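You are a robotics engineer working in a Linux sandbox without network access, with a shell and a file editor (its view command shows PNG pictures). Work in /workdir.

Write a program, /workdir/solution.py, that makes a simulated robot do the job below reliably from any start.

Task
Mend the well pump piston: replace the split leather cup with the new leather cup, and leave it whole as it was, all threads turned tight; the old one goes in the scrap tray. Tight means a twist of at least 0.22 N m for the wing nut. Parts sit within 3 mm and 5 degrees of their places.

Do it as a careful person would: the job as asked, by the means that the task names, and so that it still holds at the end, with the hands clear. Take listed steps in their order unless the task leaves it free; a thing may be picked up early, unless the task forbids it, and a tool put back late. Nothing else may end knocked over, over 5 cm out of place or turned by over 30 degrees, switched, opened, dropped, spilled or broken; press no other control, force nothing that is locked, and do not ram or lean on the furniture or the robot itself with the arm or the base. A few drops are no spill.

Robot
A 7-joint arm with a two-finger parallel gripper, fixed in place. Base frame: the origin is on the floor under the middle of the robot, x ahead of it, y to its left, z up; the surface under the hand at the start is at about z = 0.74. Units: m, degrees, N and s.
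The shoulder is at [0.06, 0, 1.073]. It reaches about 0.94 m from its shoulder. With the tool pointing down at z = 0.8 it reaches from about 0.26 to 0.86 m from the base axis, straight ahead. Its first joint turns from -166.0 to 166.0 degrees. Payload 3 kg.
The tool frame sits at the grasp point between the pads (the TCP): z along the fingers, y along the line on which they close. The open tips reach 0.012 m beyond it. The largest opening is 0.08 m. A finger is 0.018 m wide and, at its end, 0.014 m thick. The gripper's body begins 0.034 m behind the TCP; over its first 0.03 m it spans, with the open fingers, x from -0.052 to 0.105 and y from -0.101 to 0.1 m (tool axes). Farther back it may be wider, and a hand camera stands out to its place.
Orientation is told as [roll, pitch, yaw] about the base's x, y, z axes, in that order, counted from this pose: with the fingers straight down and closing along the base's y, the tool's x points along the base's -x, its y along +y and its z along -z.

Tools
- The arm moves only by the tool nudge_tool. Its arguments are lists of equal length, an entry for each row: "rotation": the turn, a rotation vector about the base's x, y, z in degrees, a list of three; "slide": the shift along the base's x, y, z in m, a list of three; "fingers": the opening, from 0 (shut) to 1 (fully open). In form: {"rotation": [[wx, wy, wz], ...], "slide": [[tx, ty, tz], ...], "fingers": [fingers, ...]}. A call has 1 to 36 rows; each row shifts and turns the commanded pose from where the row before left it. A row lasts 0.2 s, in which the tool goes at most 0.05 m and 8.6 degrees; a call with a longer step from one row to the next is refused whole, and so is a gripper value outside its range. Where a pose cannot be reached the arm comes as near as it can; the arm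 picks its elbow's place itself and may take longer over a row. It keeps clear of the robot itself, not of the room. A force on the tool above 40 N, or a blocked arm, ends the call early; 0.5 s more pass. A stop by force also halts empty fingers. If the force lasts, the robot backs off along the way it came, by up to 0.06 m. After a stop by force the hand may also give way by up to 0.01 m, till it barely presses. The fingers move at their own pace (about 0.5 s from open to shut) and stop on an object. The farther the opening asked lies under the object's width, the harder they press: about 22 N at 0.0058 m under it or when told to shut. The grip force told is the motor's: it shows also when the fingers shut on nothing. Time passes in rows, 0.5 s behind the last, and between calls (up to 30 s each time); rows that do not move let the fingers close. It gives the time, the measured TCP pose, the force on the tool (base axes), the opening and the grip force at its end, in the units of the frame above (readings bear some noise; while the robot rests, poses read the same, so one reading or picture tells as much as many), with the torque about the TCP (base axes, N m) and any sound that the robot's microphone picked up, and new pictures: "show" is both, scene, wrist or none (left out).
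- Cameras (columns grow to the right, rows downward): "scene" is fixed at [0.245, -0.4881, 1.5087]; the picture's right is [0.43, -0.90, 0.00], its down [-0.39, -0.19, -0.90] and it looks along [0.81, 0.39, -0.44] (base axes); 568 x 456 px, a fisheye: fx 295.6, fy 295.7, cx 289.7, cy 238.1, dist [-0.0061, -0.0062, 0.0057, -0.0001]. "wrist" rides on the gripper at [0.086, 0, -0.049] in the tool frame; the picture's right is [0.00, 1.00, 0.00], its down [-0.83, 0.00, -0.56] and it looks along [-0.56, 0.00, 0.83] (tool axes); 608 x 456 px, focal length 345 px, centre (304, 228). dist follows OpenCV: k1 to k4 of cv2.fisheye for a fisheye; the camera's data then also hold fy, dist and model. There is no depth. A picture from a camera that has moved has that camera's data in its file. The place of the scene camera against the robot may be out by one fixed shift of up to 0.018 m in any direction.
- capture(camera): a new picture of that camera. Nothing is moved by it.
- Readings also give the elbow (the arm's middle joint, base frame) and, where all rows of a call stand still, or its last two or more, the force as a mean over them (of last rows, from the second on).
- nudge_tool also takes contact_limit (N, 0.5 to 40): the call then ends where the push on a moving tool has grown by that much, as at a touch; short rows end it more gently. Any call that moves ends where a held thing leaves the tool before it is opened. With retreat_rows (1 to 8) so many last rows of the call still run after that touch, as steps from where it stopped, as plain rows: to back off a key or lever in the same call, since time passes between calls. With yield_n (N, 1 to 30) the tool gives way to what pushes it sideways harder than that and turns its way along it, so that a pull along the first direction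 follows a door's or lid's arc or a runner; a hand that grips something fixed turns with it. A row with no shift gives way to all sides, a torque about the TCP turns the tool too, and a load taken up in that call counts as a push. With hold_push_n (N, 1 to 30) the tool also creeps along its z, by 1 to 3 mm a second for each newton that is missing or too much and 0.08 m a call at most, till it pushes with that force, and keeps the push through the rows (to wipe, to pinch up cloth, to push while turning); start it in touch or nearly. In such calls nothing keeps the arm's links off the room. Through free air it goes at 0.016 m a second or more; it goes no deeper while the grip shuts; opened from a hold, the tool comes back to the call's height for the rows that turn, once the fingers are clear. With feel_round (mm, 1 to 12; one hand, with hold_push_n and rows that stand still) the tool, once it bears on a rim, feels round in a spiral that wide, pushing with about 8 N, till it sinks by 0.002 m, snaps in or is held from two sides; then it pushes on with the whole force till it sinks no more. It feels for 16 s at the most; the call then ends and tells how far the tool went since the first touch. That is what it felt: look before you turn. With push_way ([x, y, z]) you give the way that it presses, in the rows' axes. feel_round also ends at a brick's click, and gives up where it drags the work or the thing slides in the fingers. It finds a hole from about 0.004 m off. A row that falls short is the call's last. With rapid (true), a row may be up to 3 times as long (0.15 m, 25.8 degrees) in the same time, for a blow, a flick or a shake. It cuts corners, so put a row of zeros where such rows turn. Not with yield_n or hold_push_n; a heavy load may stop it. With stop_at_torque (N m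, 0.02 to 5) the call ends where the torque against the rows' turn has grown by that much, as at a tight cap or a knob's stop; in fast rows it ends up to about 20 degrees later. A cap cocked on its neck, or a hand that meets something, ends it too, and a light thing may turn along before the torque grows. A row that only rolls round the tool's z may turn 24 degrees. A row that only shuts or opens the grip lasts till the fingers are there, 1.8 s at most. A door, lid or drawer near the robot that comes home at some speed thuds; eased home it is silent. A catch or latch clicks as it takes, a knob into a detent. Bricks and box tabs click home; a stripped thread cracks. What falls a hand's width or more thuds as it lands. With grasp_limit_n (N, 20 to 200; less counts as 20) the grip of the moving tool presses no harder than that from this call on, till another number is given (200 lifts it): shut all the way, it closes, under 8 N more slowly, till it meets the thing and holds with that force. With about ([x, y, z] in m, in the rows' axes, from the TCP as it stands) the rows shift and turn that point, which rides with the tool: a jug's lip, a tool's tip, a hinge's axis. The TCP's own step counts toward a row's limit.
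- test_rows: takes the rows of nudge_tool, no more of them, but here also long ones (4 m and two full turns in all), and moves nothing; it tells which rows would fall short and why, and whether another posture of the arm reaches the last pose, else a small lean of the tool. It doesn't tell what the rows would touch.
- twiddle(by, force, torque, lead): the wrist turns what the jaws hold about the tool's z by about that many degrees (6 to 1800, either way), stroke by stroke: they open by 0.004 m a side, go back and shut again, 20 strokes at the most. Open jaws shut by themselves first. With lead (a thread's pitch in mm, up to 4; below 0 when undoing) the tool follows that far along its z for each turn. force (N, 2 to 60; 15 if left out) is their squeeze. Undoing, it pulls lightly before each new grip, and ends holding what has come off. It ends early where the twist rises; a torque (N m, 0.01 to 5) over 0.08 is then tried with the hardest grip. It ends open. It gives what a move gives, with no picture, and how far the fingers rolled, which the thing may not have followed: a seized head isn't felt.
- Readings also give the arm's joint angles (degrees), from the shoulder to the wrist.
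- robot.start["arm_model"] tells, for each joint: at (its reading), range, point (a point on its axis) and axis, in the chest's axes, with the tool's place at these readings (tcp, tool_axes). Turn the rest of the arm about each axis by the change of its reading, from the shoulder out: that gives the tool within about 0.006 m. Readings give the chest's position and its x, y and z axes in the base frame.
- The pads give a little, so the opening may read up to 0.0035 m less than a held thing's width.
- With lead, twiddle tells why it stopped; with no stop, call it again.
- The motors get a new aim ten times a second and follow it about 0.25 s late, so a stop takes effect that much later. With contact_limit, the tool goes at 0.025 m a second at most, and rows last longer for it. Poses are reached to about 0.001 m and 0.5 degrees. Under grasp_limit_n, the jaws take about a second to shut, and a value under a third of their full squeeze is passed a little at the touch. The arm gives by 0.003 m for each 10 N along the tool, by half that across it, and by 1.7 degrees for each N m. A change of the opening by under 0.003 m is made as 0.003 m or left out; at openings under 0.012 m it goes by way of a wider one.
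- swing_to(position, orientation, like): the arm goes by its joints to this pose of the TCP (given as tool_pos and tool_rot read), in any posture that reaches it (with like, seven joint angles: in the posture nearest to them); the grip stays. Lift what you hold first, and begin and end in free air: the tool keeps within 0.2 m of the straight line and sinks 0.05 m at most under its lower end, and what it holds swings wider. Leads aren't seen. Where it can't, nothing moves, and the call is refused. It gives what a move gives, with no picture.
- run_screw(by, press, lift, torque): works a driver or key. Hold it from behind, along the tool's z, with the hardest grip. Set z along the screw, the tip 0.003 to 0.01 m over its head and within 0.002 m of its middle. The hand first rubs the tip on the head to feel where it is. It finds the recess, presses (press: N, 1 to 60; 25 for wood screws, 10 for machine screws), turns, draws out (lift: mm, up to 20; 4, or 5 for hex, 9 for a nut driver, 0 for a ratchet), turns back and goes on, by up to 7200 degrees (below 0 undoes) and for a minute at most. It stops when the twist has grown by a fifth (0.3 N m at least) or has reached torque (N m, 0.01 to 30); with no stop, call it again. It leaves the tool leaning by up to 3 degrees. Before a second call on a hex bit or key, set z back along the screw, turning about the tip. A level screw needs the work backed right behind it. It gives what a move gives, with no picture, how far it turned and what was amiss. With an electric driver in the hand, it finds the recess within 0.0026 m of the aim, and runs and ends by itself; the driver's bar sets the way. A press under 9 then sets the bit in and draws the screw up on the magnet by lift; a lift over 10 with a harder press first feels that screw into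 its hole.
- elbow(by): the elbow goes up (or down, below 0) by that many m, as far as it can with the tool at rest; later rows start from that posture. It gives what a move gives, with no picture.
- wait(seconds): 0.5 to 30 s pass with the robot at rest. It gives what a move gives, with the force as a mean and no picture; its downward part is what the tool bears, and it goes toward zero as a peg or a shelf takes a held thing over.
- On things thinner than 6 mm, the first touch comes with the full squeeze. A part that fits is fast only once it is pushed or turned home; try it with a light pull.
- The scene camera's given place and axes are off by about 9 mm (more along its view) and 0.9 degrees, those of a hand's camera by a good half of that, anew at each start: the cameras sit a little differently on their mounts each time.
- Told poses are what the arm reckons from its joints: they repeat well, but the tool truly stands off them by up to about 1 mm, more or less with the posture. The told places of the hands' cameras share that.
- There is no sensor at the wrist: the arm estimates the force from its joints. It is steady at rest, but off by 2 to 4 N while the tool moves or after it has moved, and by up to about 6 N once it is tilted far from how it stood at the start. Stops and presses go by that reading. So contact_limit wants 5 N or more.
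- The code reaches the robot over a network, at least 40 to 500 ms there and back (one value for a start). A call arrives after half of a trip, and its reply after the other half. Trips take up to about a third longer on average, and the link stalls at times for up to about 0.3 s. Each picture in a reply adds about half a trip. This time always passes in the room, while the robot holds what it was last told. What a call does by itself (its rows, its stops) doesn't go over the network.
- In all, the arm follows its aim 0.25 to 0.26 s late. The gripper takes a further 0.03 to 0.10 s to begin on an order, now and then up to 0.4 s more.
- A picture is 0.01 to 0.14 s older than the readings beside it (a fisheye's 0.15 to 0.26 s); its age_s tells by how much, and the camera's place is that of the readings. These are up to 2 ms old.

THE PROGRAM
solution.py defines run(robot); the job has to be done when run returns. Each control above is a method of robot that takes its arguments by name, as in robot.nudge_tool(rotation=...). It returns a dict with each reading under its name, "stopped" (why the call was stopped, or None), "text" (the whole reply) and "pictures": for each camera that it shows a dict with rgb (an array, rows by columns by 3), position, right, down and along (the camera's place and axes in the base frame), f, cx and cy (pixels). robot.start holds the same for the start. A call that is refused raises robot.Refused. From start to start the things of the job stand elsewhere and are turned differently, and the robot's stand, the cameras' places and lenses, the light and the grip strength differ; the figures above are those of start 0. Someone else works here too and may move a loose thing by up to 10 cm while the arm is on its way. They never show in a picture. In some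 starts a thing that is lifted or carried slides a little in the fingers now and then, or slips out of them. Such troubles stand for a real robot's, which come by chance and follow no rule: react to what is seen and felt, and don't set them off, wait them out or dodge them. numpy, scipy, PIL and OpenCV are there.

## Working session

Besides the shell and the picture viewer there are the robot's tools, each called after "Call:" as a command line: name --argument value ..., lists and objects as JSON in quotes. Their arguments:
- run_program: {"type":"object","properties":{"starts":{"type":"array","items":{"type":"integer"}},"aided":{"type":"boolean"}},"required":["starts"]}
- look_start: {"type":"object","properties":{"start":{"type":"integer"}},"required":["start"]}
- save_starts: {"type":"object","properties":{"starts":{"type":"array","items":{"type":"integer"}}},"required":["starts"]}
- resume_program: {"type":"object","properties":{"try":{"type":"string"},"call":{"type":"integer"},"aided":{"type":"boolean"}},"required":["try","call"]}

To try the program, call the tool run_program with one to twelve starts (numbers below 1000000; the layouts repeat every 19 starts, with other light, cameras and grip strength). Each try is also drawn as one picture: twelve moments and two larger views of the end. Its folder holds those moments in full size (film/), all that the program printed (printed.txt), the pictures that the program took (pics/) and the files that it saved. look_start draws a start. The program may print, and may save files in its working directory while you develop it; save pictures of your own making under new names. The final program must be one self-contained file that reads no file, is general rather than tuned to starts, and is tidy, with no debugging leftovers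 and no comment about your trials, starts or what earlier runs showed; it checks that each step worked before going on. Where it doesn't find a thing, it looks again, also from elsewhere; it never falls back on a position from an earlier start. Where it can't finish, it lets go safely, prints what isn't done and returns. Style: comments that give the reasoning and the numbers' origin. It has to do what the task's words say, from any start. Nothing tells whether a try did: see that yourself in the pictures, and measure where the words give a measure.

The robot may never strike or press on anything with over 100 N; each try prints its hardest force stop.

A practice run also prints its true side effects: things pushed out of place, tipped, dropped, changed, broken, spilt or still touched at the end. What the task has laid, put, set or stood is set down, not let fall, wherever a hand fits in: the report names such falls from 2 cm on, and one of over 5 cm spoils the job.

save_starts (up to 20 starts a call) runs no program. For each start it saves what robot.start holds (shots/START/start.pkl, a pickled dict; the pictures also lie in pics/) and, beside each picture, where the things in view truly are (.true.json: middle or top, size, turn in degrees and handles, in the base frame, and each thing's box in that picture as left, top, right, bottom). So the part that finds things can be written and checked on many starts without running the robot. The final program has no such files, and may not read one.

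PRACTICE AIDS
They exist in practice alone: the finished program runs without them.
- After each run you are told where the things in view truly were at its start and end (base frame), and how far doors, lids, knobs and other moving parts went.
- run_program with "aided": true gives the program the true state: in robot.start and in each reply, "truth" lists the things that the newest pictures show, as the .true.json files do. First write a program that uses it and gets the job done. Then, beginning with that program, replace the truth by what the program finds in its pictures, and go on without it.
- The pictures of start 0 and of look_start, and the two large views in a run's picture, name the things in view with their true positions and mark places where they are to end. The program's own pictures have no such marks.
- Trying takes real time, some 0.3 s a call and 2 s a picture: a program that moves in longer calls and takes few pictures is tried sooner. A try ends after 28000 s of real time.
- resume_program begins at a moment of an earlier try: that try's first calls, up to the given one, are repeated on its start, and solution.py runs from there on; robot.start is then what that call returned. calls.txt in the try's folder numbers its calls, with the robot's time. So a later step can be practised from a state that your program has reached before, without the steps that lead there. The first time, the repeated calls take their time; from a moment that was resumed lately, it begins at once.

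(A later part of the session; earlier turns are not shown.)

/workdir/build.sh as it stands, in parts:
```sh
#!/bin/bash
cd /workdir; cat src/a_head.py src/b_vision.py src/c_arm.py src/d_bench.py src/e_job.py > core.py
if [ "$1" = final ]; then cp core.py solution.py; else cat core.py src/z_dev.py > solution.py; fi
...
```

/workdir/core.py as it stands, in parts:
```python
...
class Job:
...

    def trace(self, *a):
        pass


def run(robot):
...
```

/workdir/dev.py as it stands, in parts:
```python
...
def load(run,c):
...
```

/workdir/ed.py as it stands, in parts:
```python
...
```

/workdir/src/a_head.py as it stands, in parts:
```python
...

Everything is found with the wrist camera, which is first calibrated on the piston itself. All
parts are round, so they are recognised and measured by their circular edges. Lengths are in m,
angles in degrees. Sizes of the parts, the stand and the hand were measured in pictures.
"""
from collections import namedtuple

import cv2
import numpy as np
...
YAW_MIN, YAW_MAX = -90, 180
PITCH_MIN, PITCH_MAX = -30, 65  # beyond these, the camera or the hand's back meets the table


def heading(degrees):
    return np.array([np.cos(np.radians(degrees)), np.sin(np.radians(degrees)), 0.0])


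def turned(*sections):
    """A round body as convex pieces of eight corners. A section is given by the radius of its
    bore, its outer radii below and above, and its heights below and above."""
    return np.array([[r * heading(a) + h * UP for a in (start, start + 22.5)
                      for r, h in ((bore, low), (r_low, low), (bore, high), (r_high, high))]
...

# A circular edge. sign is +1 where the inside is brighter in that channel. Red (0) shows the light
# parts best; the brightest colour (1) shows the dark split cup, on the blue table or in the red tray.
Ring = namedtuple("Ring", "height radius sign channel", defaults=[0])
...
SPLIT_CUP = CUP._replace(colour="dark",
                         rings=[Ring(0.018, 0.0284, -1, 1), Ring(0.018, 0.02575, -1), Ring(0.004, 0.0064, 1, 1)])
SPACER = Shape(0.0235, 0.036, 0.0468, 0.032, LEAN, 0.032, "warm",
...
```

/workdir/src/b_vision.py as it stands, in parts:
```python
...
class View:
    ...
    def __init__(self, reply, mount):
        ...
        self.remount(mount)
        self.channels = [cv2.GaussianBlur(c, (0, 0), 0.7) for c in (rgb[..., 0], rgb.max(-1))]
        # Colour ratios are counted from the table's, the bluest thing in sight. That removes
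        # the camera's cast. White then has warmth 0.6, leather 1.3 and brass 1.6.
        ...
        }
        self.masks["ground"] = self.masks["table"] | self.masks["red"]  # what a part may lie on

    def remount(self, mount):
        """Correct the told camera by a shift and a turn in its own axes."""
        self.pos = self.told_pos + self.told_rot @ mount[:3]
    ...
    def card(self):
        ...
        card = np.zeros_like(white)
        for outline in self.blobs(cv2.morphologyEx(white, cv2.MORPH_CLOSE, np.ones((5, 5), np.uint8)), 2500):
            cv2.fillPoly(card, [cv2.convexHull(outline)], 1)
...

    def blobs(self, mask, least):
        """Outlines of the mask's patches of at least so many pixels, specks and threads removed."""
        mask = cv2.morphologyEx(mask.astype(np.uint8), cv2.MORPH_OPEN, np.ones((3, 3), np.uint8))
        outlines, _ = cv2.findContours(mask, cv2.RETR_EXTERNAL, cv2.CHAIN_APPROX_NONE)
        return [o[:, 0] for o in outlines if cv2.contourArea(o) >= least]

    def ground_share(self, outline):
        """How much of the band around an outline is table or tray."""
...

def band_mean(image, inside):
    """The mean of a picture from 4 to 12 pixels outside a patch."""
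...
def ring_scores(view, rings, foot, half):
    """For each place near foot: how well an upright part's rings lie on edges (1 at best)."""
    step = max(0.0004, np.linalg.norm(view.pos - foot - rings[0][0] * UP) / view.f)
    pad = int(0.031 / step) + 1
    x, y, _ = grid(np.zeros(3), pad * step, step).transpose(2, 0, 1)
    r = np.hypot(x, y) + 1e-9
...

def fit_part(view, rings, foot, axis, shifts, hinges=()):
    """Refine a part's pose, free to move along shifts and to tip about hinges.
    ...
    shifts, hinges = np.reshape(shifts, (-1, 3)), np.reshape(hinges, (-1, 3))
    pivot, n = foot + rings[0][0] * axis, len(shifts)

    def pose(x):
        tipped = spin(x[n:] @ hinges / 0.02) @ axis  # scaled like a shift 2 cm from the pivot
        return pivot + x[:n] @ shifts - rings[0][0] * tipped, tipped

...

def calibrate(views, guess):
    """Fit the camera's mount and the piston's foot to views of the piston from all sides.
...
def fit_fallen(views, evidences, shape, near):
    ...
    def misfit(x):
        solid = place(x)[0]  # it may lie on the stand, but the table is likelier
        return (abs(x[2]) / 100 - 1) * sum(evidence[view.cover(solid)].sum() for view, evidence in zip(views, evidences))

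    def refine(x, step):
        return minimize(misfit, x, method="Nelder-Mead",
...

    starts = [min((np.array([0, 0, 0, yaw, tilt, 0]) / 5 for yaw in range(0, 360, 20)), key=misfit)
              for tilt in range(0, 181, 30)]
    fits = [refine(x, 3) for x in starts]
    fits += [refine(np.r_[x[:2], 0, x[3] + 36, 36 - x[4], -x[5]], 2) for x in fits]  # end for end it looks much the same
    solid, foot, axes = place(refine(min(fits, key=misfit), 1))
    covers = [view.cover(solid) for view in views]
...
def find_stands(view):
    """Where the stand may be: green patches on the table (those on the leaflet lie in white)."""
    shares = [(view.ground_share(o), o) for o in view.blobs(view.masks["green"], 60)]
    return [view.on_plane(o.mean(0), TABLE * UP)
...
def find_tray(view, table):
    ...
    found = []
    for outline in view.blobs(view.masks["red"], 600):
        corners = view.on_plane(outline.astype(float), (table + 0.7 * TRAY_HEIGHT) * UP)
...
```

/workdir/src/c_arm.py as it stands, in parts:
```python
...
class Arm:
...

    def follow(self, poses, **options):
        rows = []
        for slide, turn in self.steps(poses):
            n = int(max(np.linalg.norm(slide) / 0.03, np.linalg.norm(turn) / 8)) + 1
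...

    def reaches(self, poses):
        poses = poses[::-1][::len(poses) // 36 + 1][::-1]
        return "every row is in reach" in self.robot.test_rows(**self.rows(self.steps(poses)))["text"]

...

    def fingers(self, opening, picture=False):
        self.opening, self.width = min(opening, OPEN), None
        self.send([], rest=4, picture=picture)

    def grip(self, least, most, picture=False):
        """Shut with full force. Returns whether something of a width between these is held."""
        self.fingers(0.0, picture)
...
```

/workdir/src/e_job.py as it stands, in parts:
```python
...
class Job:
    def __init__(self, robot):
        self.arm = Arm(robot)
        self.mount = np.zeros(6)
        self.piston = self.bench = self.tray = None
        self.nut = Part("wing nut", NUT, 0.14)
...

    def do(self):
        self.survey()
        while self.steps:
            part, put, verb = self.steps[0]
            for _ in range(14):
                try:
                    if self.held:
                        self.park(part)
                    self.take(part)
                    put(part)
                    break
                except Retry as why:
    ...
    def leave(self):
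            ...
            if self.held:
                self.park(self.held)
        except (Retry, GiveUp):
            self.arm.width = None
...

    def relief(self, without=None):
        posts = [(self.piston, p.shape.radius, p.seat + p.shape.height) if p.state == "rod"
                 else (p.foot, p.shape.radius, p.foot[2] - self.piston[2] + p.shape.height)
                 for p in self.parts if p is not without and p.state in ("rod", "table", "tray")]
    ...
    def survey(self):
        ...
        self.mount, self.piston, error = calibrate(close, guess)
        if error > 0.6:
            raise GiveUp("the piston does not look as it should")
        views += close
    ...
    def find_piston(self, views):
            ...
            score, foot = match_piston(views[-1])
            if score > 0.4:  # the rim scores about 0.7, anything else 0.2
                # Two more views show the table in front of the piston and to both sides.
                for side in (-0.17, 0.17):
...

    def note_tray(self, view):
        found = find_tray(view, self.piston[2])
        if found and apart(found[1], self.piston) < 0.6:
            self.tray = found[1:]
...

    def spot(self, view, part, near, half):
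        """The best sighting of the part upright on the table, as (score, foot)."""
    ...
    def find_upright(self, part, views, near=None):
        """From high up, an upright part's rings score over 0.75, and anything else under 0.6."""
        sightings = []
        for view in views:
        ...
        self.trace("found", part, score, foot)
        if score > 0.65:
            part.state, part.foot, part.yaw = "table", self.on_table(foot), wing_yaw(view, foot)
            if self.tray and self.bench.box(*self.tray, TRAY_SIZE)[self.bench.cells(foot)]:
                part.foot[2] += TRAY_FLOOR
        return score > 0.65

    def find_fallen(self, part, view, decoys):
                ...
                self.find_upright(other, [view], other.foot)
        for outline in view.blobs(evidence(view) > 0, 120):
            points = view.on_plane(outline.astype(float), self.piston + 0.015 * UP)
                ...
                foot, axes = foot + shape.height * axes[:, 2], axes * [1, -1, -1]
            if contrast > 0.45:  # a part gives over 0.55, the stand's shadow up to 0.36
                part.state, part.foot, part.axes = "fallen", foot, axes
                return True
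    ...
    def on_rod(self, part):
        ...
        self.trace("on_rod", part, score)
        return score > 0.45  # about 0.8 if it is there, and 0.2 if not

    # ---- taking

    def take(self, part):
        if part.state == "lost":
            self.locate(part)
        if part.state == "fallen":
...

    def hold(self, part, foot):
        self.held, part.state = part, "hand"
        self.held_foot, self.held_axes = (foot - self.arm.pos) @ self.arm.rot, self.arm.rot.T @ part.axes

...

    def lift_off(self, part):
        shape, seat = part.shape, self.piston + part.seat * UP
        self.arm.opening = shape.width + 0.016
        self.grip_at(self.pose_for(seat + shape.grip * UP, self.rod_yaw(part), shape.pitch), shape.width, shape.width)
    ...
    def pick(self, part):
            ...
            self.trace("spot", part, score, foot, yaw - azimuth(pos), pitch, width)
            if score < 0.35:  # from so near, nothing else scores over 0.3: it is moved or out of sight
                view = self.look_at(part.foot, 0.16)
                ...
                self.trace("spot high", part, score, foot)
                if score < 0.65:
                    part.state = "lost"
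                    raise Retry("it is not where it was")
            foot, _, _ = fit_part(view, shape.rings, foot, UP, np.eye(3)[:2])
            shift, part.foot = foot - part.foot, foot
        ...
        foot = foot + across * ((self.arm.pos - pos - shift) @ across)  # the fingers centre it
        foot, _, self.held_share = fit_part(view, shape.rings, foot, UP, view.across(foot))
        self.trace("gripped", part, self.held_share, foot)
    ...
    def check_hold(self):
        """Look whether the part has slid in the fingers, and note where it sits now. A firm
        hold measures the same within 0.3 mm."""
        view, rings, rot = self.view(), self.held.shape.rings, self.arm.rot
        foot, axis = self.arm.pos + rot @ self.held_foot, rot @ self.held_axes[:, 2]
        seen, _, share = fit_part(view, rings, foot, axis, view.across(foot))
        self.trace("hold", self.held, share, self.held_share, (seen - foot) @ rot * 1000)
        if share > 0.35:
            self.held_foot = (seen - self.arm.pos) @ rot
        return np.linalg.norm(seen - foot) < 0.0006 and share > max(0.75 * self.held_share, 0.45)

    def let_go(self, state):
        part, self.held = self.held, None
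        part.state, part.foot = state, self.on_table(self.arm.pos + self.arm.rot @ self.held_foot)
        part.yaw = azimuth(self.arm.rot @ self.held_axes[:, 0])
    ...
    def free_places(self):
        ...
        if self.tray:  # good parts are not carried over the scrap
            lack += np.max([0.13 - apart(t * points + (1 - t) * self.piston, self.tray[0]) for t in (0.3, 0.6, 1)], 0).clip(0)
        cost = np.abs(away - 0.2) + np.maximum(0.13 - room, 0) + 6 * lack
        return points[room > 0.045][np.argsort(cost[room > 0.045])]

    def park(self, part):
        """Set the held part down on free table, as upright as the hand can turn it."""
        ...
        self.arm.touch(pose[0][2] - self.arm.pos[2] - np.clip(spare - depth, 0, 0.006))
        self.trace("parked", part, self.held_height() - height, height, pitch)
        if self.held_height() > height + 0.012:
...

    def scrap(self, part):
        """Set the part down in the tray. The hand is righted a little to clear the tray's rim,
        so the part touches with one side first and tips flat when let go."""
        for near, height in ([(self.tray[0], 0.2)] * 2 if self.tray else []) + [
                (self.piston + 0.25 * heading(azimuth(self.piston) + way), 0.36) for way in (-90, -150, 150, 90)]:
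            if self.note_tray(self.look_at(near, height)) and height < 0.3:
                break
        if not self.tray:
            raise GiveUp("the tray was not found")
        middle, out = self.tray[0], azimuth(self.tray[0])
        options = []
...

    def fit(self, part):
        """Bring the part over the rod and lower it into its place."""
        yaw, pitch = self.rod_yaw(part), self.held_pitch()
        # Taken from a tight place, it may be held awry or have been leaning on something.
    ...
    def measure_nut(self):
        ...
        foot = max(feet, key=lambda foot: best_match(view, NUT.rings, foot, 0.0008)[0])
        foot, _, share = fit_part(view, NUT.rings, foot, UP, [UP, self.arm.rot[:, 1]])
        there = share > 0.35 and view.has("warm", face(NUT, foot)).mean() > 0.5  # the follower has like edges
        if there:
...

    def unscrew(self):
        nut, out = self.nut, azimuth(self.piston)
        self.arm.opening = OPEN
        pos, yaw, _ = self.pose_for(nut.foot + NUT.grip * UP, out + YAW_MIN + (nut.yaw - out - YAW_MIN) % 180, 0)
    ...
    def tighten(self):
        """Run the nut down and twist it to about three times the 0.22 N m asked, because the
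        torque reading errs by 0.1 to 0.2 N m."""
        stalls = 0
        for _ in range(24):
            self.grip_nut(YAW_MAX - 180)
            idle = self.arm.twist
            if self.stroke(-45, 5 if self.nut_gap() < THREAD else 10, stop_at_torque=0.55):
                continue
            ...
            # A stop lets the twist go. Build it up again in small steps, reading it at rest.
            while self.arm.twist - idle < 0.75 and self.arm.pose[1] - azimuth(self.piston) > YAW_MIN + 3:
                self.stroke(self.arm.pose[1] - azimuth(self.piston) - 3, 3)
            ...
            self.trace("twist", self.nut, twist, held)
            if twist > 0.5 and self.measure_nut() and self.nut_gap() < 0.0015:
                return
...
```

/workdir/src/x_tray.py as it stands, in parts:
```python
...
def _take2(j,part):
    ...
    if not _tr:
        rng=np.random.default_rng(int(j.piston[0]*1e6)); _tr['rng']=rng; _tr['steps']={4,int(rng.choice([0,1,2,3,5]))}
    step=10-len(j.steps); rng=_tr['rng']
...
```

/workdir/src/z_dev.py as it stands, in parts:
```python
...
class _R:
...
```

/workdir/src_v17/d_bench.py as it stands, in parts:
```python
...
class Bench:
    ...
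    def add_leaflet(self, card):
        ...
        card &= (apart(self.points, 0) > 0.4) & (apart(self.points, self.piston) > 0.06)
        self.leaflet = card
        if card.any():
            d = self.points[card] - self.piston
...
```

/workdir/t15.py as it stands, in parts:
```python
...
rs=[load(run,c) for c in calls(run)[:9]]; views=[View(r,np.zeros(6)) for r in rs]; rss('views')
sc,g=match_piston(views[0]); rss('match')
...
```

View /workdir/a.png

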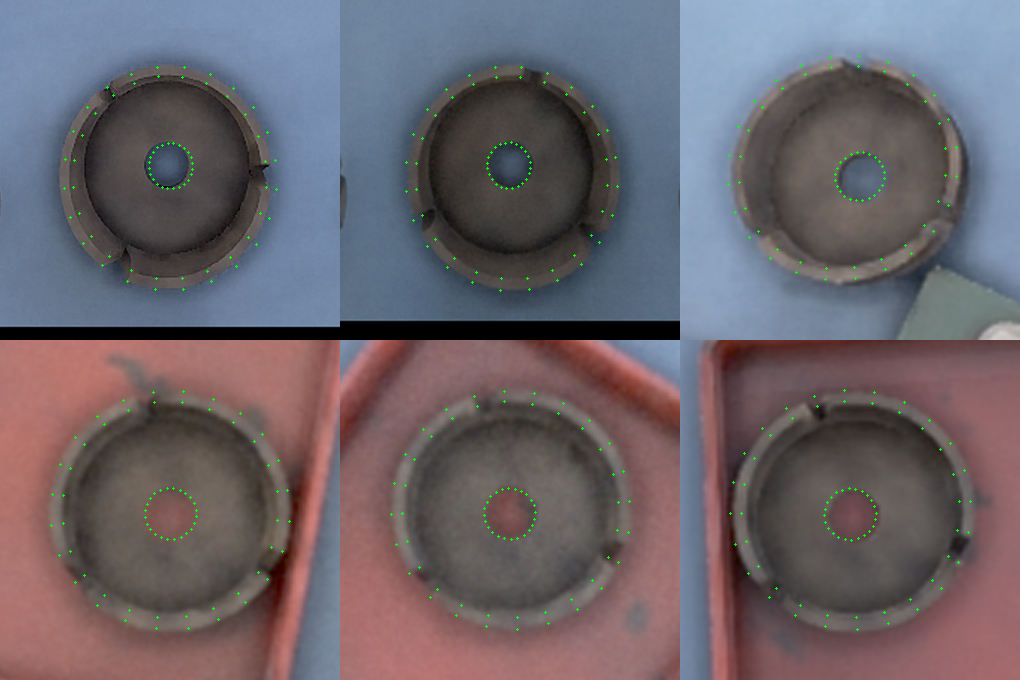

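```bash
cd /workdir; cat > t20.py <<'EOF'
from t4 import *
cases=[]
for d in sorted(glob.glob('runs/025_*'))+sorted(glob.glob('runs/024_*'))+sorted(glob.glob('runs/02[12]_*')):
    run=d[5:]
    if not os.path.exists(d+'/cal.pkl'): continue
    M,P,e=cal(run); n=0
    for l in open(d+'/log.txt'):
        m=re.match(r'c(\d+) t\d+ (found|spot|on_rod) split cup ([\d.]+).* TRUE (\[.*?\]) tilt (\d+)',l)
        if not m or n>3: continue
        T=np.array(eval(m[4])); r=load(run,int(m[1])); v=View(r,M)
        if m[2]!='on_rod' and not v.shows(T): continue
        n+=1
        R,G,B=cv2.split(np.log(cv2.GaussianBlur(r['pictures']['wrist']['rgb'].astype(np.float32),(0,0),1.0)+6))
        w,t=R-B,G-(R+B)/2; blue=w<np.percentile(w,5)+0.15; w,t=w-np.median(w[blue]),t-np.median(t[blue])
        pts=T+0.009*UP+0.027*circle(UP,36); col=np.median(v.sample(w,pts)),np.median(v.sample(t,pts))
        res=[]
        for ch in (cv2.GaussianBlur(200*(~v.masks['ground']).astype(np.float32),(0,0),1.0), 200*np.exp(-np.abs(w-0.85)-3*np.abs(t+0.05)), 200*np.exp(np.minimum(w,0.8)-0.8+4*np.minimum(t+0.08,0))):
            v.channels[1]=ch.astype(np.float32); rings=[Ring(0.018,0.0284,1,1),Ring(0.018,0.02575,-1),Ring(0.004,0.0064,-1,1)]
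            if m[2]=='on_rod': s,f=best_match(v,rings[:2],P+0.07*UP,0.002)
            else: s,f=best_match(v,rings,np.r_[T[:2],P[2]],0.1)
            res.append('%.2f/%.0f'%(s,apart(f,T)*1000))
        print(run[2:3],run[-2:],m[2],'z%.3f t%s'%(T[2],m[5]),'%.2f %.2f |'%col,*res)
EOF
python t20.py
```

```text
5 35 on_rod z0.753 t0 0.67 -0.04 | 0.12/186 0.09/186 0.12/186
5 35 found z0.753 t0 0.73 -0.04 | 0.76/2 0.66/2 0.70/2
5 35 found z0.753 t0 0.72 -0.04 | 0.84/2 0.71/2 0.75/2
5 35 spot z0.749 t0 0.72 -0.03 | 0.84/1 0.77/1 0.77/1
5 43 on_rod z0.753 t0 0.74 -0.03 | 0.14/229 0.12/230 0.13/230
5 43 found z0.753 t0 0.73 -0.04 | 0.73/0 0.67/0 0.68/0
5 43 found z0.753 t0 0.65 -0.04 | 0.80/1 0.64/1 0.66/1
5 45 on_rod z0.753 t0 0.71 -0.03 | 0.11/261 0.08/259 0.09/259
5 45 found z0.753 t0 0.78 -0.04 | 0.73/1 0.68/1 0.69/1
5 45 found z0.753 t0 0.78 -0.03 | 0.68/1 0.65/1 0.65/1
5 45 spot z0.749 t0 0.69 -0.02 | 0.81/0 0.75/0 0.75/0
5 49 on_rod z0.753 t0 0.72 -0.03 | 0.14/246 0.14/245 0.13/245
5 49 found z0.753 t0 0.69 -0.04 | 0.77/1 0.67/1 0.70/1
5 49 found z0.753 t0 0.69 -0.03 | 0.82/1 0.69/1 0.72/1
5 50 on_rod z0.753 t0 0.71 -0.05 | 0.10/204 0.11/204 0.11/204
5 50 found z0.753 t0 0.73 -0.04 | 0.54/1 0.50/1 0.56/0
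5 50 found z0.753 t0 0.66 -0.03 | 0.71/1 0.56/1 0.58/1
5 53 on_rod z0.753 t0 0.67 -0.03 | 0.10/320 0.09/319 0.10/320
5 53 found z0.753 t0 0.74 -0.05 | 0.73/1 0.62/1 0.64/1
5 53 found z0.753 t0 0.69 -0.03 | 0.80/0 0.65/0 0.67/0
4 36 on_rod z0.819 t0 0.65 -0.03 | 0.65/0 0.77/0 0.74/0
4 39 on_rod z0.749 t180 0.73 -0.02 | 0.11/270 0.08/268 0.10/269
4 39 found z0.749 t180 0.43 -0.02 | 0.27/13 0.27/10 0.26/10
4 39 found z0.749 t180 0.35 -0.02 | 0.27/15 0.25/15 0.23/16
4 39 found z0.749 t180 0.57 -0.03 | 0.40/1 0.32/1 0.34/2
4 43 on_rod z0.753 t180 0.84 -0.11 | 0.14/215 0.12/216 0.13/216
4 43 found z0.753 t180 0.91 -0.14 | 0.37/3 0.29/2 0.31/2
4 43 found z0.753 t180 0.86 -0.11 | 0.37/8 0.27/68 0.27/6
4 43 found z0.753 t180 0.92 -0.14 | 0.32/36 0.30/9 0.31/9
2 30 found z0.819 t0 0.66 -0.01 | 0.19/24 0.26/26 0.22/28
2 30 found z0.819 t0 0.66 -0.01 | 0.24/116 0.24/20 0.23/21
2 30 on_rod z0.819 t0 0.68 -0.02 | 0.62/1 0.75/1 0.72/1
2 33 found z0.749 t0 0.59 -0.04 | 0.79/1 0.74/1 0.75/1
2 33 found z0.749 t0 0.60 -0.03 | 0.82/1 0.76/0 0.76/0
2 33 spot z0.749 t0 0.68 -0.03 | 0.81/0 0.74/0 0.74/0
2 33 found z0.752 t7 0.61 -0.04 | 0.73/0 0.71/0 0.72/0
```

```bash
cd /workdir; cat > e1.py <<'EOF'
from ed import *
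sub('b_vision.py','''        self.channels = [cv2.GaussianBlur(c, (0, 0), 0.7) for c in (rgb[..., 0], rgb.max(-1))]
''','',
'''  # what a part may lie on
''','''  # what a part may lie on
        self.channels = [cv2.GaussianBlur(rgb[..., 0], (0, 0), 0.7),
                         cv2.GaussianBlur(np.float32(200 * ~self.masks["ground"]), (0, 0), 1.0)]
''')
sub('a_head.py','''# A circular edge. sign is +1 where the inside is brighter in that channel. Red (0) shows the light
# parts best; the brightest colour (1) shows the dark split cup, on the blue table or in the red tray.''',
'''# A circular edge. sign is +1 where the inside is brighter in that channel. Channel 0 is red, which
# shows light parts on the blue table. The dark split cup fades into its shadow there, so it is
# sought in channel 1, which is bright wherever the colour is neither the table's nor the tray's.''',
'Ring(0.018, 0.0284, -1, 1)','Ring(0.018, 0.0284, 1, 1)','Ring(0.004, 0.0064, 1, 1)','Ring(0.004, 0.0064, -1, 1)')
EOF
python e1.py; ./build.sh; sed -i "s/int(rng.choice(\[0,1,2,3,5\]))/int(rng.choice([0,2]))/" src/x_tray.py; cat src/x_tray.py >> solution.py
```

```text
(no output)
```

Call:
run_program --starts '[43,49,50,53]' --aided true

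```text
start 43: the program ran to its end; ended at 875 s after 366 calls; force stops 0; side effects: none; picture: runs/026_start43/film.png
truly, at the start (base frame, m): leather cup middle [0.303, 0.583, 0.749], turned -23.0 degrees; brass spacer middle [0.506, 0.477, 0.832], turned -45.0 degrees; leather cup middle [0.506, 0.477, 0.859], turned -45.0 degrees; piston follower middle [0.506, 0.477, 0.867], turned -45.0 degrees; wing nut middle [0.506, 0.477, 0.893], turned -45.0 degrees; split leather cup middle [0.506, 0.477, 0.819], turned -45.0 degrees; scrap tray top [0.677, 0.304, 0.744], turned -47.0 degrees
truly, at the end (base frame, m): leather cup middle [0.506, 0.478, 0.819], turned -42.0 degrees; brass spacer middle [0.506, 0.478, 0.832], turned -46.0 degrees; leather cup middle [0.506, 0.478, 0.859], turned -44.0 degrees; piston follower middle [0.506, 0.478, 0.867], turned -44.0 degrees; wing nut middle [0.506, 0.477, 0.893], turned 18.0 degrees; split leather cup middle [0.679, 0.304, 0.753], turned -63.0 degrees; scrap tray top [0.677, 0.304, 0.744], turned -47.0 degrees; leaflet middle [0.62, 0.642, 0.873], turned -37.0 degrees; scrap tray middle [0.677, 0.304, 0.752], turned -47.0 degrees
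take off the wing nut: let go over the tray; trying again
scrap the split cup: let go over the tray; trying again
Done: the new cup is in, the wing nut is tight and the split cup is in the tray.

start 49: the program ran to its end; ended at 950 s after 398 calls; force stops 0; side effects: none; picture: runs/026_start49/film.png
truly, at the start (base frame, m): leather cup middle [0.481, 0.233, 0.749], turned 153.0 degrees; brass spacer middle [0.576, 0.406, 0.832], turned -45.0 degrees; leather cup middle [0.576, 0.406, 0.859], turned -45.0 degrees; piston follower middle [0.576, 0.406, 0.867], turned -45.0 degrees; wing nut middle [0.576, 0.406, 0.893], turned -45.0 degrees; split leather cup middle [0.576, 0.406, 0.819], turned -45.0 degrees; scrap tray top [0.641, 0.173, 0.744], turned -41.0 degrees
truly, at the end (base frame, m): leather cup middle [0.577, 0.407, 0.819], turned 163.0 degrees; brass spacer middle [0.577, 0.407, 0.832], turned -43.0 degrees; leather cup middle [0.577, 0.407, 0.859], turned -46.0 degrees; piston follower middle [0.577, 0.407, 0.867], turned -44.0 degrees; wing nut middle [0.576, 0.406, 0.893], turned 7.0 degrees; split leather cup middle [0.635, 0.181, 0.753], turned -164.0 degrees; scrap tray top [0.641, 0.173, 0.744], turned -41.0 degrees; leaflet middle [0.677, 0.584, 0.873], turned -61.0 degrees; scrap tray middle [0.641, 0.173, 0.752], turned -41.0 degrees
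take off the wing nut: let go over the tray; trying again
scrap the split cup: let go over the tray; trying again
Done: the new cup is in, the wing nut is tight and the split cup is in the tray.

start 50: the program ran to its end; ended at 860 s after 339 calls; force stops 0; side effects: none; picture: runs/026_start50/film.png
truly, at the start (base frame, m): leather cup middle [0.544, 0.512, 0.749], turned 124.0 degrees; brass spacer middle [0.541, 0.371, 0.832], turned -45.0 degrees; leather cup middle [0.541, 0.371, 0.859], turned -45.0 degrees; piston follower middle [0.541, 0.371, 0.867], turned -45.0 degrees; wing nut middle [0.541, 0.371, 0.893], turned -45.0 degrees; split leather cup middle [0.541, 0.371, 0.819], turned -45.0 degrees; scrap tray top [0.687, 0.249, 0.744], turned -68.0 degrees
truly, at the end (base frame, m): leather cup middle [0.541, 0.371, 0.819], turned 94.0 degrees; brass spacer middle [0.541, 0.371, 0.832], turned -42.0 degrees; leather cup middle [0.541, 0.372, 0.859], turned -54.0 degrees; piston follower middle [0.541, 0.371, 0.867], turned -42.0 degrees; wing nut middle [0.541, 0.371, 0.893], turned 6.0 degrees; split leather cup middle [0.688, 0.249, 0.753], turned -60.0 degrees; scrap tray top [0.687, 0.249, 0.744], turned -68.0 degrees; leaflet middle [0.738, 0.558, 0.873], turned -42.0 degrees; scrap tray middle [0.687, 0.249, 0.752], turned -68.0 degrees
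take off the wing nut: let go over the tray; trying again
scrap the split cup: let go over the tray; trying again
Done: the new cup is in, the wing nut is tight and the split cup is in the tray.

start 53: the program ran to its end; ended at 901 s after 346 calls; force stops 0; side effects: none; picture: runs/026_start53/film.png
truly, at the start (base frame, m): leather cup middle [0.45, 0.55, 0.749], turned -101.0 degrees; brass spacer middle [0.576, 0.477, 0.832], turned -45.0 degrees; leather cup middle [0.576, 0.477, 0.859], turned -45.0 degrees; piston follower middle [0.576, 0.477, 0.867], turned -45.0 degrees; wing nut middle [0.576, 0.477, 0.893], turned -45.0 degrees; split leather cup middle [0.576, 0.477, 0.819], turned -45.0 degrees; scrap tray top [0.721, 0.214, 0.744], turned -78.0 degrees
truly, at the end (base frame, m): leather cup middle [0.577, 0.478, 0.819], turned -98.0 degrees; brass spacer middle [0.577, 0.478, 0.832], turned -43.0 degrees; leather cup middle [0.576, 0.477, 0.859], turned -56.0 degrees; piston follower middle [0.577, 0.477, 0.867], turned -45.0 degrees; wing nut middle [0.576, 0.477, 0.893], turned 19.0 degrees; split leather cup middle [0.722, 0.214, 0.753], turned 22.0 degrees; scrap tray top [0.721, 0.214, 0.744], turned -78.0 degrees; leaflet middle [0.797, 0.617, 0.873], turned -60.0 degrees; scrap tray middle [0.721, 0.214, 0.752], turned -78.0 degrees
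take off the upper cup: let go over the tray; trying again
scrap the split cup: let go over the tray; trying again
Done: the new cup is in, the wing nut is tight and the split cup is in the tray.
```

```bash
cd /workdir; grep -h " twist " runs/02[2-6]_*/log.txt | awk '{printf "%s/%s ",$6,$7}'; echo; grep -B7 " twist " runs/024_start30/log.txt | cut -c1-110; python - <<'EOF'
import pickle,glob
r=pickle.load(open(sorted(glob.glob('runs/024_start30/r4*.pkl'))[-1],'rb')); print([k for k in r]); print(r['text'][:900])
EOF
```

```text
0.85/0.86 0.51/0.64 0.96/1.2 1.14/1.14 0.87/0.79 0.76/0.79 0.8/0.92 0.97/0.97 1.2/1.05 1.03/1.02 0.62/0.68 0.7/0.67 1.18/1.15 0.95/1.1 0.83/0.8 0.84/0.8 1/1.05 0.93/1.01 0.78/0.97 0.77/0.76 0.83/0.86 0.88/0.9 0.8/0.78 0.67/0.83 0.75/0.84 0.8/0.97 0.66/0.43 
c460 t1121 nut wing nut 0.5417 0.1417 0.1021  TRUE [0.576, 0.407, 0.894] tilt 0 yaw 170.0
c468 t1145 nut wing nut 0.5139 0.1409 -0.2207  TRUE [0.576, 0.407, 0.893] tilt 0 yaw -11.0
c474 t1165 nut wing nut 0.6111 0.14 26.65  TRUE [0.576, 0.407, 0.893] tilt 0 yaw -159.0
c478 t1173 inc wing nut 0  TRUE [0.576, 0.407, 0.893] tilt 0 yaw -172.0
c479 t1174 inc wing nut 0.56  TRUE [0.576, 0.407, 0.893] tilt 0 yaw -173.0
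c480 t1175 inc wing nut 0.6  TRUE [0.576, 0.407, 0.893] tilt 0 yaw -175.0
c481 t1176 inc wing nut 0.91  TRUE [0.576, 0.407, 0.893] tilt 0 yaw -178.0
c483 t1179 twist wing nut 1.18 1.15  TRUE [0.576, 0.407, 0.893] tilt 0 yaw -178.0
['stopped', 'text', 'clock', 'tool_pos', 'tool_rot', 'contact_force', 'moment', 'finger_gap', 'grasp_force', 'joint angles', 'elbow', "joints allow a turn about the tool's z of", 'chest position', 'chest axes', 'truth']
clock: 1178.7
tool_pos: [0.5758, 0.4063, 0.9198]
tool_rot: [-0.1, 0.1, 135.9]
contact_force: [-1.2, -0.1, -1.6]
moment: [0.0, -0.13, -0.1]
finger_gap: 0.0799
grasp_force: 0.1
joint angles: [19.9, 30.0, 20.7, 101.8, -13.4, 50.6, -89.4]
elbow: [0.261, 0.1038, 1.3081]
joints allow a turn about the tool's z of: [240.0, -140.0]
chest position: [0.0001, 0.0002, 1.0729]
chest axes: [[1.0, 0.0, 0.0], [0.0, 1.0, 0.0], [0.0, 0.0, 1.0]]
```

```bash
cd /workdir; cat > solution.py <<'EOF'
import re
def run(robot):
    for i in range(30):
        r=robot.nudge_tool(rotation=[[0,0,-3],[0,0,0]],slide=[[0,0,0]]*2,fingers=[0,0],show='none')
        print(r['tool_rot'][2],r['moment'][2],r['finger_gap'],r['stopped'],[l for l in r['text'].split('\n') if re.search('sound|crack|hear',l)])
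        if r['moment'][2]>3 or r['stopped']: break
    robot.nudge_tool(rotation=[[0,0,0]]*4,slide=[[0,0,0]]*4,fingers=[1]*4,show='none')
    robot.nudge_tool(rotation=[[0,0,0]]*4,slide=[[0,0,.02]]*4,fingers=[1]*4,show='none')
EOF
```

```text
(no output)
```

Call:
resume_program --try "024_start30" --call 479

```text
start 30: the program ran to its end; ended at 1193 s after 18 calls; force stops 0; side effects: piston follower was dropped, not set down; piston nut was dropped, not set down; picture: runs/027_start30/film.png
truly, at the start (base frame, m): leather cup middle [0.48, 0.233, 0.749], turned 153.0 degrees; brass spacer middle [0.576, 0.407, 0.832], turned -45.0 degrees; leather cup middle [0.576, 0.407, 0.859], turned -45.0 degrees; piston follower middle [0.576, 0.407, 0.867], turned -45.0 degrees; wing nut middle [0.576, 0.407, 0.893], turned -45.0 degrees; split leather cup middle [0.576, 0.407, 0.819], turned -45.0 degrees; scrap tray top [0.641, 0.173, 0.744], turned -41.0 degrees
truly, at the end (base frame, m): leather cup middle [0.576, 0.407, 0.819], turned 163.0 degrees; brass spacer middle [0.576, 0.407, 0.832], turned -44.0 degrees; leather cup middle [0.576, 0.407, 0.859], turned -49.0 degrees; piston follower middle [0.577, 0.406, 0.867], turned 155.0 degrees; wing nut middle [0.576, 0.407, 0.893], turned 153.0 degrees; split leather cup middle [0.648, 0.164, 0.753], turned -116.0 degrees; scrap tray top [0.641, 0.173, 0.744], turned -41.0 degrees; leaflet middle [0.677, 0.584, 0.873], turned -61.0 degrees; scrap tray middle [0.641, 0.173, 0.752], turned -41.0 degrees
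140.5 0.93 0.0231 None []
137.7 0.96 0.0233 None []
135.0 1.16 0.0235 None []
132.3 1.24 0.0238 None []
129.5 1.22 0.024 None []
126.8 1.32 0.0242 None []
123.8 1.59 0.0249 None []
120.9 1.64 0.0253 None []
118.3 1.68 0.0262 None []
115.6 2.06 0.0268 None []
112.9 2.16 0.0275 None []
110.0 2.2 0.0282 None []
107.3 2.55 0.029 None []
104.5 2.59 0.0297 None []
101.9 2.87 0.0301 None []
99.0 3.01 0.031 None []
```

```bash
cd /workdir; cat > build.sh <<'EOF'
#!/bin/bash
cd /workdir; cat src/a_head.py src/b_vision.py src/c_arm.py src/d_bench.py src/e_job.py > core.py
if [ "$1" = final ]; then python - <<'PY'
import re
s=open('core.py').read()
s=s.replace('''
    def trace(self, *a):
        pass
''','')
s=re.sub(r'(?m)^ *self\.trace\(.*\n','',s)
assert 'trace' not in s
open('solution.py','w').write(s)
PY
else cat core.py src/z_dev.py > solution.py; fi
python -c "import ast;ast.parse(open('/workdir/solution.py').read())"
EOF
cat > lint.py <<'EOF'
import ast,re,builtins
s=open('solution.py').read(); t=ast.parse(s)
for i,l in enumerate(s.split('\n'),1):
    if len(l)>120 or l!=l.rstrip(): print('long',i,len(l),l.strip()[:60])
loads={n.id for n in ast.walk(t) if isinstance(n,ast.Name) and isinstance(n.ctx,ast.Load)}|{n.attr for n in ast.walk(t) if isinstance(n,ast.Attribute) and isinstance(n.ctx,ast.Load)}
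defs=set()
for n in ast.walk(t):
    if isinstance(n,(ast.FunctionDef,ast.ClassDef)): defs.add(n.name)
    if isinstance(n,ast.Name) and isinstance(n.ctx,ast.Store): defs.add(n.id)
    if isinstance(n,ast.Attribute) and isinstance(n.ctx,ast.Store): defs.add(n.attr)
    if isinstance(n,ast.alias): defs.add(n.asname or n.name)
    if isinstance(n,ast.arg): defs.add(n.arg)
    if isinstance(n,ast.ExceptHandler) and n.name: defs.add(n.name)
print('unused',defs-loads)
print('undefined',{n.id for n in ast.walk(t) if isinstance(n,ast.Name)}-defs-set(dir(builtins)))
for f in ast.walk(t):
    if isinstance(f,ast.FunctionDef):
        st={n.id for n in ast.walk(f) if isinstance(n,ast.Name) and isinstance(n.ctx,ast.Store)}|{a.arg for a in f.args.args}
        ld={n.id for n in ast.walk(f) if isinstance(n,ast.Name) and isinstance(n.ctx,ast.Load)}
        if st-ld-{'_'}: print(f.name,st-ld-{'_'})
print(len(s.split('\n')),'lines')
EOF
./build.sh final; python lint.py
```

```text
long 384 121 return (abs(x[2]) / 100 - 1) * sum(evidence[view.cover(solid
long 393 121 fits += [refine(np.r_[x[:2], 0, x[3] + 36, 36 - x[4], -x[5]]
long 1131 126 lack += np.max([0.13 - apart(t * points + (1 - t) * self.pis
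unused {'_', '__init__', 'leaflet', 'run'}
undefined set()
blobs {'self'}
park {'part'}
1336 lines
```

```bash
cd /workdir; cp -r src src_v26; cat > e1.py <<'EOF'
from ed import *
sub('a_head.py',
'''Everything is found with the wrist camera, which is first calibrated on the piston itself. All
parts are round, so they are recognised and measured by their circular edges. Lengths are in m,
angles in degrees. Sizes of the parts, the stand and the hand were measured in pictures.
''','''Everything is found with the wrist camera, which is first calibrated on the piston itself. All
parts are round, so they are recognised and measured by their circular edges. A part that has
slipped or been moved is looked for again, stood up if it has fallen over, and gripped anew.

Lengths are in m, angles in degrees. The sizes of the parts, the stand and the tray are measured
from pictures, those of the hand from the robot's description and from pictures.
''',
'''PITCH_MIN, PITCH_MAX = -30, 65  # beyond these, the camera or the hand's back meets the table
''','''PITCH_MIN, PITCH_MAX = -30, 65  # beyond these, the camera or the hand's back meets the table

# A score tells how much of a part's rings lies on edges: about 0.8 for the part itself, as grain
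# and shadows take some. Anywhere on the table, chance may match most of two rings in three; close
# to where the part is expected, one at most.
SURE, LIKELY = 0.65, 0.35

# The task asks for 0.22 N m and the torque reading errs by up to 0.25 N m, so the nut counts as
# tight from 0.55 N m. The aim leaves room for that error again and is still only finger-tight.
TIGHT, TWIST_AIM = 0.55, 0.8
''')
sub('b_vision.py',
'''    def blobs(self, mask, least):
        """Outlines of the mask's patches of at least so many pixels, specks and threads removed."""
        mask = cv2.morphologyEx(mask.astype(np.uint8), cv2.MORPH_OPEN, np.ones((3, 3), np.uint8))
        outlines, _ = cv2.findContours(mask, cv2.RETR_EXTERNAL, cv2.CHAIN_APPROX_NONE)
        return [o[:, 0] for o in outlines if cv2.contourArea(o) >= least]

''','',
'''def band_mean(''','''def blobs(mask, least):
    """Outlines of the mask's patches of at least so many pixels, specks and threads removed."""
    mask = cv2.morphologyEx(mask.astype(np.uint8), cv2.MORPH_OPEN, np.ones((3, 3), np.uint8))
    outlines, _ = cv2.findContours(mask, cv2.RETR_EXTERNAL, cv2.CHAIN_APPROX_NONE)
    return [o[:, 0] for o in outlines if cv2.contourArea(o) >= least]


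def band_mean(''',
'in self.blobs(cv2','in blobs(cv2','view.blobs(view.masks["green"]','blobs(view.masks["green"]','view.blobs(view.masks["red"]','blobs(view.masks["red"]',
'''        solid = place(x)[0]  # it may lie on the stand, but the table is likelier
        return (abs(x[2]) / 100 - 1) * sum(evidence[view.cover(solid)].sum() for view, evidence in zip(views, evidences))
''','''        solid = place(x)[0]
        support = sum(evidence[view.cover(solid)].sum() for view, evidence in zip(views, evidences))
        return -support * (1 - abs(x[2]) / 100)  # it may lie on the stand, but the table is likelier
''',
'''    starts = [min((np.array([0, 0, 0, yaw, tilt, 0]) / 5 for yaw in range(0, 360, 20)), key=misfit)
              for tilt in range(0, 181, 30)]
    fits = [refine(x, 3) for x in starts]
    fits += [refine(np.r_[x[:2], 0, x[3] + 36, 36 - x[4], -x[5]], 2) for x in fits]  # end for end it looks much the same
''','''    guesses = [min((np.array([0, 0, 0, yaw, tilt, 0]) / 5 for yaw in range(0, 360, 20)), key=misfit)
               for tilt in range(0, 181, 30)]
    fits = [refine(x, 3) for x in guesses]
    # Turned end for end (by 36 steps), a part looks much the same, so that is tried too.
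    fits += [refine(np.r_[x[:2], 0, x[3] + 36, 36 - x[4], -x[5]], 2) for x in fits]
''',
'''    step = max(0.0004, np.linalg.norm(view.pos - foot - rings[0][0] * UP) / view.f)
    pad = int(0.031 / step) + 1
''','''    step = max(0.0004, np.linalg.norm(view.pos - foot - rings[0].height * UP) / view.f)  # about a pixel
    pad = int(0.031 / step) + 1  # room for the largest ring
''',
'''foot + rings[0][0] * axis, len''','''foot + rings[0].height * axis, len''',
'''shifts - rings[0][0] * tipped''','''shifts - rings[0].height * tipped''')
between('b_vision.py','def fit_part(','def calibrate(','''def fit_part(view, rings, foot, axis, shifts):
    """Refine a part's place, free to move along these directions.

    Returns its foot and the share of its visible rings that lies on edges."""
    def misfit(x):
        moved = foot + x @ shifts
        return np.concatenate([ring_misfit(view, e, moved + h * axis, axis, r) for e, (h, r, *_) in zip(edges, rings)]
                              + [x / 0.005])  # a weak pull keeps it in place where edges are lacking

    x = np.zeros(len(shifts))
    for reach in (0.0015, 0.0008):
        edges = [ring_edges(view, ring, foot + x @ shifts, axis, reach) for ring in rings]
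        x = robust_fit(misfit, x)
    fitted = foot + x @ shifts
    visible = sum(view.shows(fitted + h * axis + r * circle(axis, 72)).sum() for h, r, *_ in rings)
    return fitted, (np.abs(misfit(x)[:-len(x)]) < 0.8).sum() / max(visible, 36)


''')
sub('d_bench.py','''        self.leaflet = card
''','')
sub('c_arm.py',
'''    def follow(self, poses, **options):
        rows = []''','''    def follow(self, poses, **options):
        """Go through these poses in rows well under the limits of 0.05 m and 8.6 degrees."""
        rows = []''',
'''    def reaches(self, poses):
''','''    def reaches(self, poses):
        """Whether the arm can follow these poses, thinned out to the 36 rows of one call."""
''',
'''    def fingers(self, opening, picture=False):
''','''    def fingers(self, opening, picture=False):
        """Set the opening; four still rows give the fingers the 0.5 s that they take."""
''',
'''        """Shut with full force. Returns whether something of a width between these is held."""''',
'''        """Shut with full force. Returns whether something of a width between these is held,
        allowing for the pads' give."""''')
sub('e_job.py',
'view.blobs(evidence','blobs(evidence',
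'''            for _ in range(14):
                try:
                    if self.held:
                        self.park(part)
                    self.take(part)
                    put(part)
''','''            for _ in range(14):  # standing a fallen part up may alone take four goes
                try:
                    if self.held:
                        self.park()
                    self.take(part)
                    put()
''',
'''                self.park(self.held)
''','''                self.park()
''',
'''    def park(self, part):''','''    def park(self):''',
'''        self.trace("parked", part,''','''        self.trace("parked", self.held,''',
'''    def scrap(self, part):
        """Set the part down in the tray. The hand is righted a little to clear the tray's rim,
        so the part touches with one side first and tips flat when let go."""
        for near, height in ([(self.tray[0], 0.2)] * 2 if self.tray else []) + [
                (self.piston + 0.25 * heading(azimuth(self.piston) + way), 0.36) for way in (-90, -150, 150, 90)]:
            if self.note_tray(self.look_at(near, height)) and height < 0.3:
                break
        if not self.tray:
            raise GiveUp("the tray was not found")
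        middle, out''','''    def scrap(self):
        """Set the held part down in the tray. The hand is righted a little to clear the tray's rim,
        so the part touches with one side first and tips flat when let go."""
        part = self.held
        self.locate_tray()
        middle, out''',
'''    def spot(self, view, part, near, half):''','''    def locate_tray(self):
        """Look at the tray from straight above, as it may have been moved; failing that, search for it."""
        for way in (-90, -150, 150, 90, None):
            if self.tray and self.note_tray(self.look_at(self.tray[0], 0.2)):
                return
            if way is not None:
                self.note_tray(self.look_at(self.piston + 0.25 * heading(azimuth(self.piston) + way), 0.36))
        if not self.tray:
            raise GiveUp("the tray was not found")

    def spot(self, view, part, near, half):''',
'''    def fit(self, part):
        """Bring the part over the rod and lower it into its place."""
        yaw, pitch''','''    def fit(self):
        """Bring the held part over the rod and lower it into its place."""
        part = self.held
        yaw, pitch''',
'''            lack += np.max([0.13 - apart(t * points + (1 - t) * self.piston, self.tray[0]) for t in (0.3, 0.6, 1)], 0).clip(0)
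''','''            passing = np.min([apart(t * points + (1 - t) * self.piston, self.tray[0]) for t in (0.3, 0.6, 1)], 0)
            lack += np.maximum(0.13 - passing, 0)
''',
'''        """From high up, an upright part's rings score over 0.75, and anything else under 0.6."""
''','''        """Look for the part standing upright: near a place, or wherever these views look down steeply."""
''',
'''        if score > 0.65:
            part.state''','''        if score > SURE:
            part.state''','return score > 0.65','return score > SURE',
'''            if score < 0.35:  # from so near, nothing else scores over 0.3: it is moved or out of sight''',
'''            if score < LIKELY:  # it has been moved, or it cannot be seen from here''',
'''                if score < 0.65:''','''                if score < SURE:''',
'''            if score > 0.4:  # the rim scores about 0.7, anything else 0.2
''','''            if score > 0.4:  # nothing else has two rings of that size
''',
'''            if contrast > 0.45:  # a part gives over 0.55, the stand's shadow up to 0.36
''','''            if contrast > 0.45:  # a part fills most of its outline, a shadow only a third
''',
'''        return score > 0.45  # about 0.8 if it is there, and 0.2 if not
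''','''        return score > 0.45  # chance matches less than one ring of the two
''',
'''            foot, _, _ = fit_part(''','''            foot, _ = fit_part(''',
'''        foot, _, self.held_share = fit_part(''','''        foot, self.held_share = fit_part(''',
'''        seen, _, share = fit_part(''','''        seen, share = fit_part(''',
'''        foot, _, share = fit_part(view, NUT.rings, foot, UP, [UP, self.arm.rot[:, 1]])''',
'''        foot, share = fit_part(view, NUT.rings, foot, UP, np.array([UP, self.arm.rot[:, 1]]))''',
'''        if share > 0.35:
            self.held_foot''','''        if share > LIKELY:
            self.held_foot''',
'there = share > 0.35','there = share > LIKELY',
'''        """Look whether the part has slid in the fingers, and note where it sits now. A firm
        hold measures the same within 0.3 mm."""''','''        """Note where the part sits in the fingers now. Returns whether that is where it was
        gripped, to within 0.6 mm: about two pixels."""''',
'''        """Run the nut down and twist it to about three times the 0.22 N m asked, because the
        torque reading errs by 0.1 to 0.2 N m."""
        stalls = 0
        for _ in range(24):''','''        """Run the nut down and twist it tight. What the torque falls by on letting go is the twist
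        that the nut bore."""
        stalls = 0
        for _ in range(24):  # six turns take twelve strokes''',
'stop_at_torque=0.55','stop_at_torque=TIGHT',
'self.arm.twist - idle < 0.75','self.arm.twist - idle < TWIST_AIM',
'if twist > 0.5 and','if twist > TIGHT and',
'''        if error > 0.6:
''','''        if error > 0.6:  # edges are found to about a quarter of a pixel
''',
'''    def relief(self, without=None):
''','''    def relief(self, without=None):
        """The map's heights with the tray and the parts where they are now."""
''',
'''    def note_tray(self, view):
''','''    def note_tray(self, view):
        """Note the tray's middle and yaw if this view shows it. Returns whether it does."""
''',
'''    def take(self, part):
''','''    def take(self, part):
        """Get the part into the fingers from wherever it is."""
''',
'''    def hold(self, part, foot):
''','''    def hold(self, part, foot):
        """Note that the fingers now hold the part, whose foot is at this point."""
''',
'''    def lift_off(self, part):
''','''    def lift_off(self, part):
        """Grip the top part of the stack and draw it up off the rod."""
''',
'''    def let_go(self, state):
''','''    def let_go(self, state):
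        """Open the fingers just enough to come away, and note where the part is left."""
''',
'''    def unscrew(self):
''','''    def unscrew(self):
        """Undo the nut stroke by stroke until it comes away with the hand."""
''',
'''    def do(self):
''','''    def do(self):
        """Work through the steps. Whatever goes wrong in one, it begins again by taking its part."""
''',
'''    def __init__(self, robot):
        self.arm = Arm(robot)
        self.mount = np.zeros(6)
''','''    def __init__(self, robot):
        self.arm = Arm(robot)
        self.mount = np.zeros(6)  # the wrist camera's error: a shift and a turn
''')
EOF
python e1.py; grep -n "fit_part(" src/*.py | grep -v def; ./build.sh final; python lint.py; sed -i 's/sc,g=match/sc,g=match/' t15.py; python t15.py 023_start10
```

```text
src/e_job.py:440:            foot, _ = fit_part(view, shape.rings, foot, UP, np.eye(3)[:2])
src/e_job.py:451:        foot, self.held_share = fit_part(view, shape.rings, foot, UP, view.across(foot))
src/e_job.py:495:        seen, share = fit_part(view, rings, foot, axis, view.across(foot))
src/e_job.py:625:        foot, share = fit_part(view, NUT.rings, foot, UP, np.array([UP, self.arm.rot[:, 1]]))
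unused {'_', 'run', '__init__'}
undefined set()
1362 lines
start 89 MB 0.0s
views 164 MB 0.2s
match 217 MB 0.7s
cal 217 MB 7.2s
bench 217 MB 0.9s
(np.float32(0.8193033), array([0.47191703, 0.41756042, 0.73929632]))
locate 314 MB 2.7s
```

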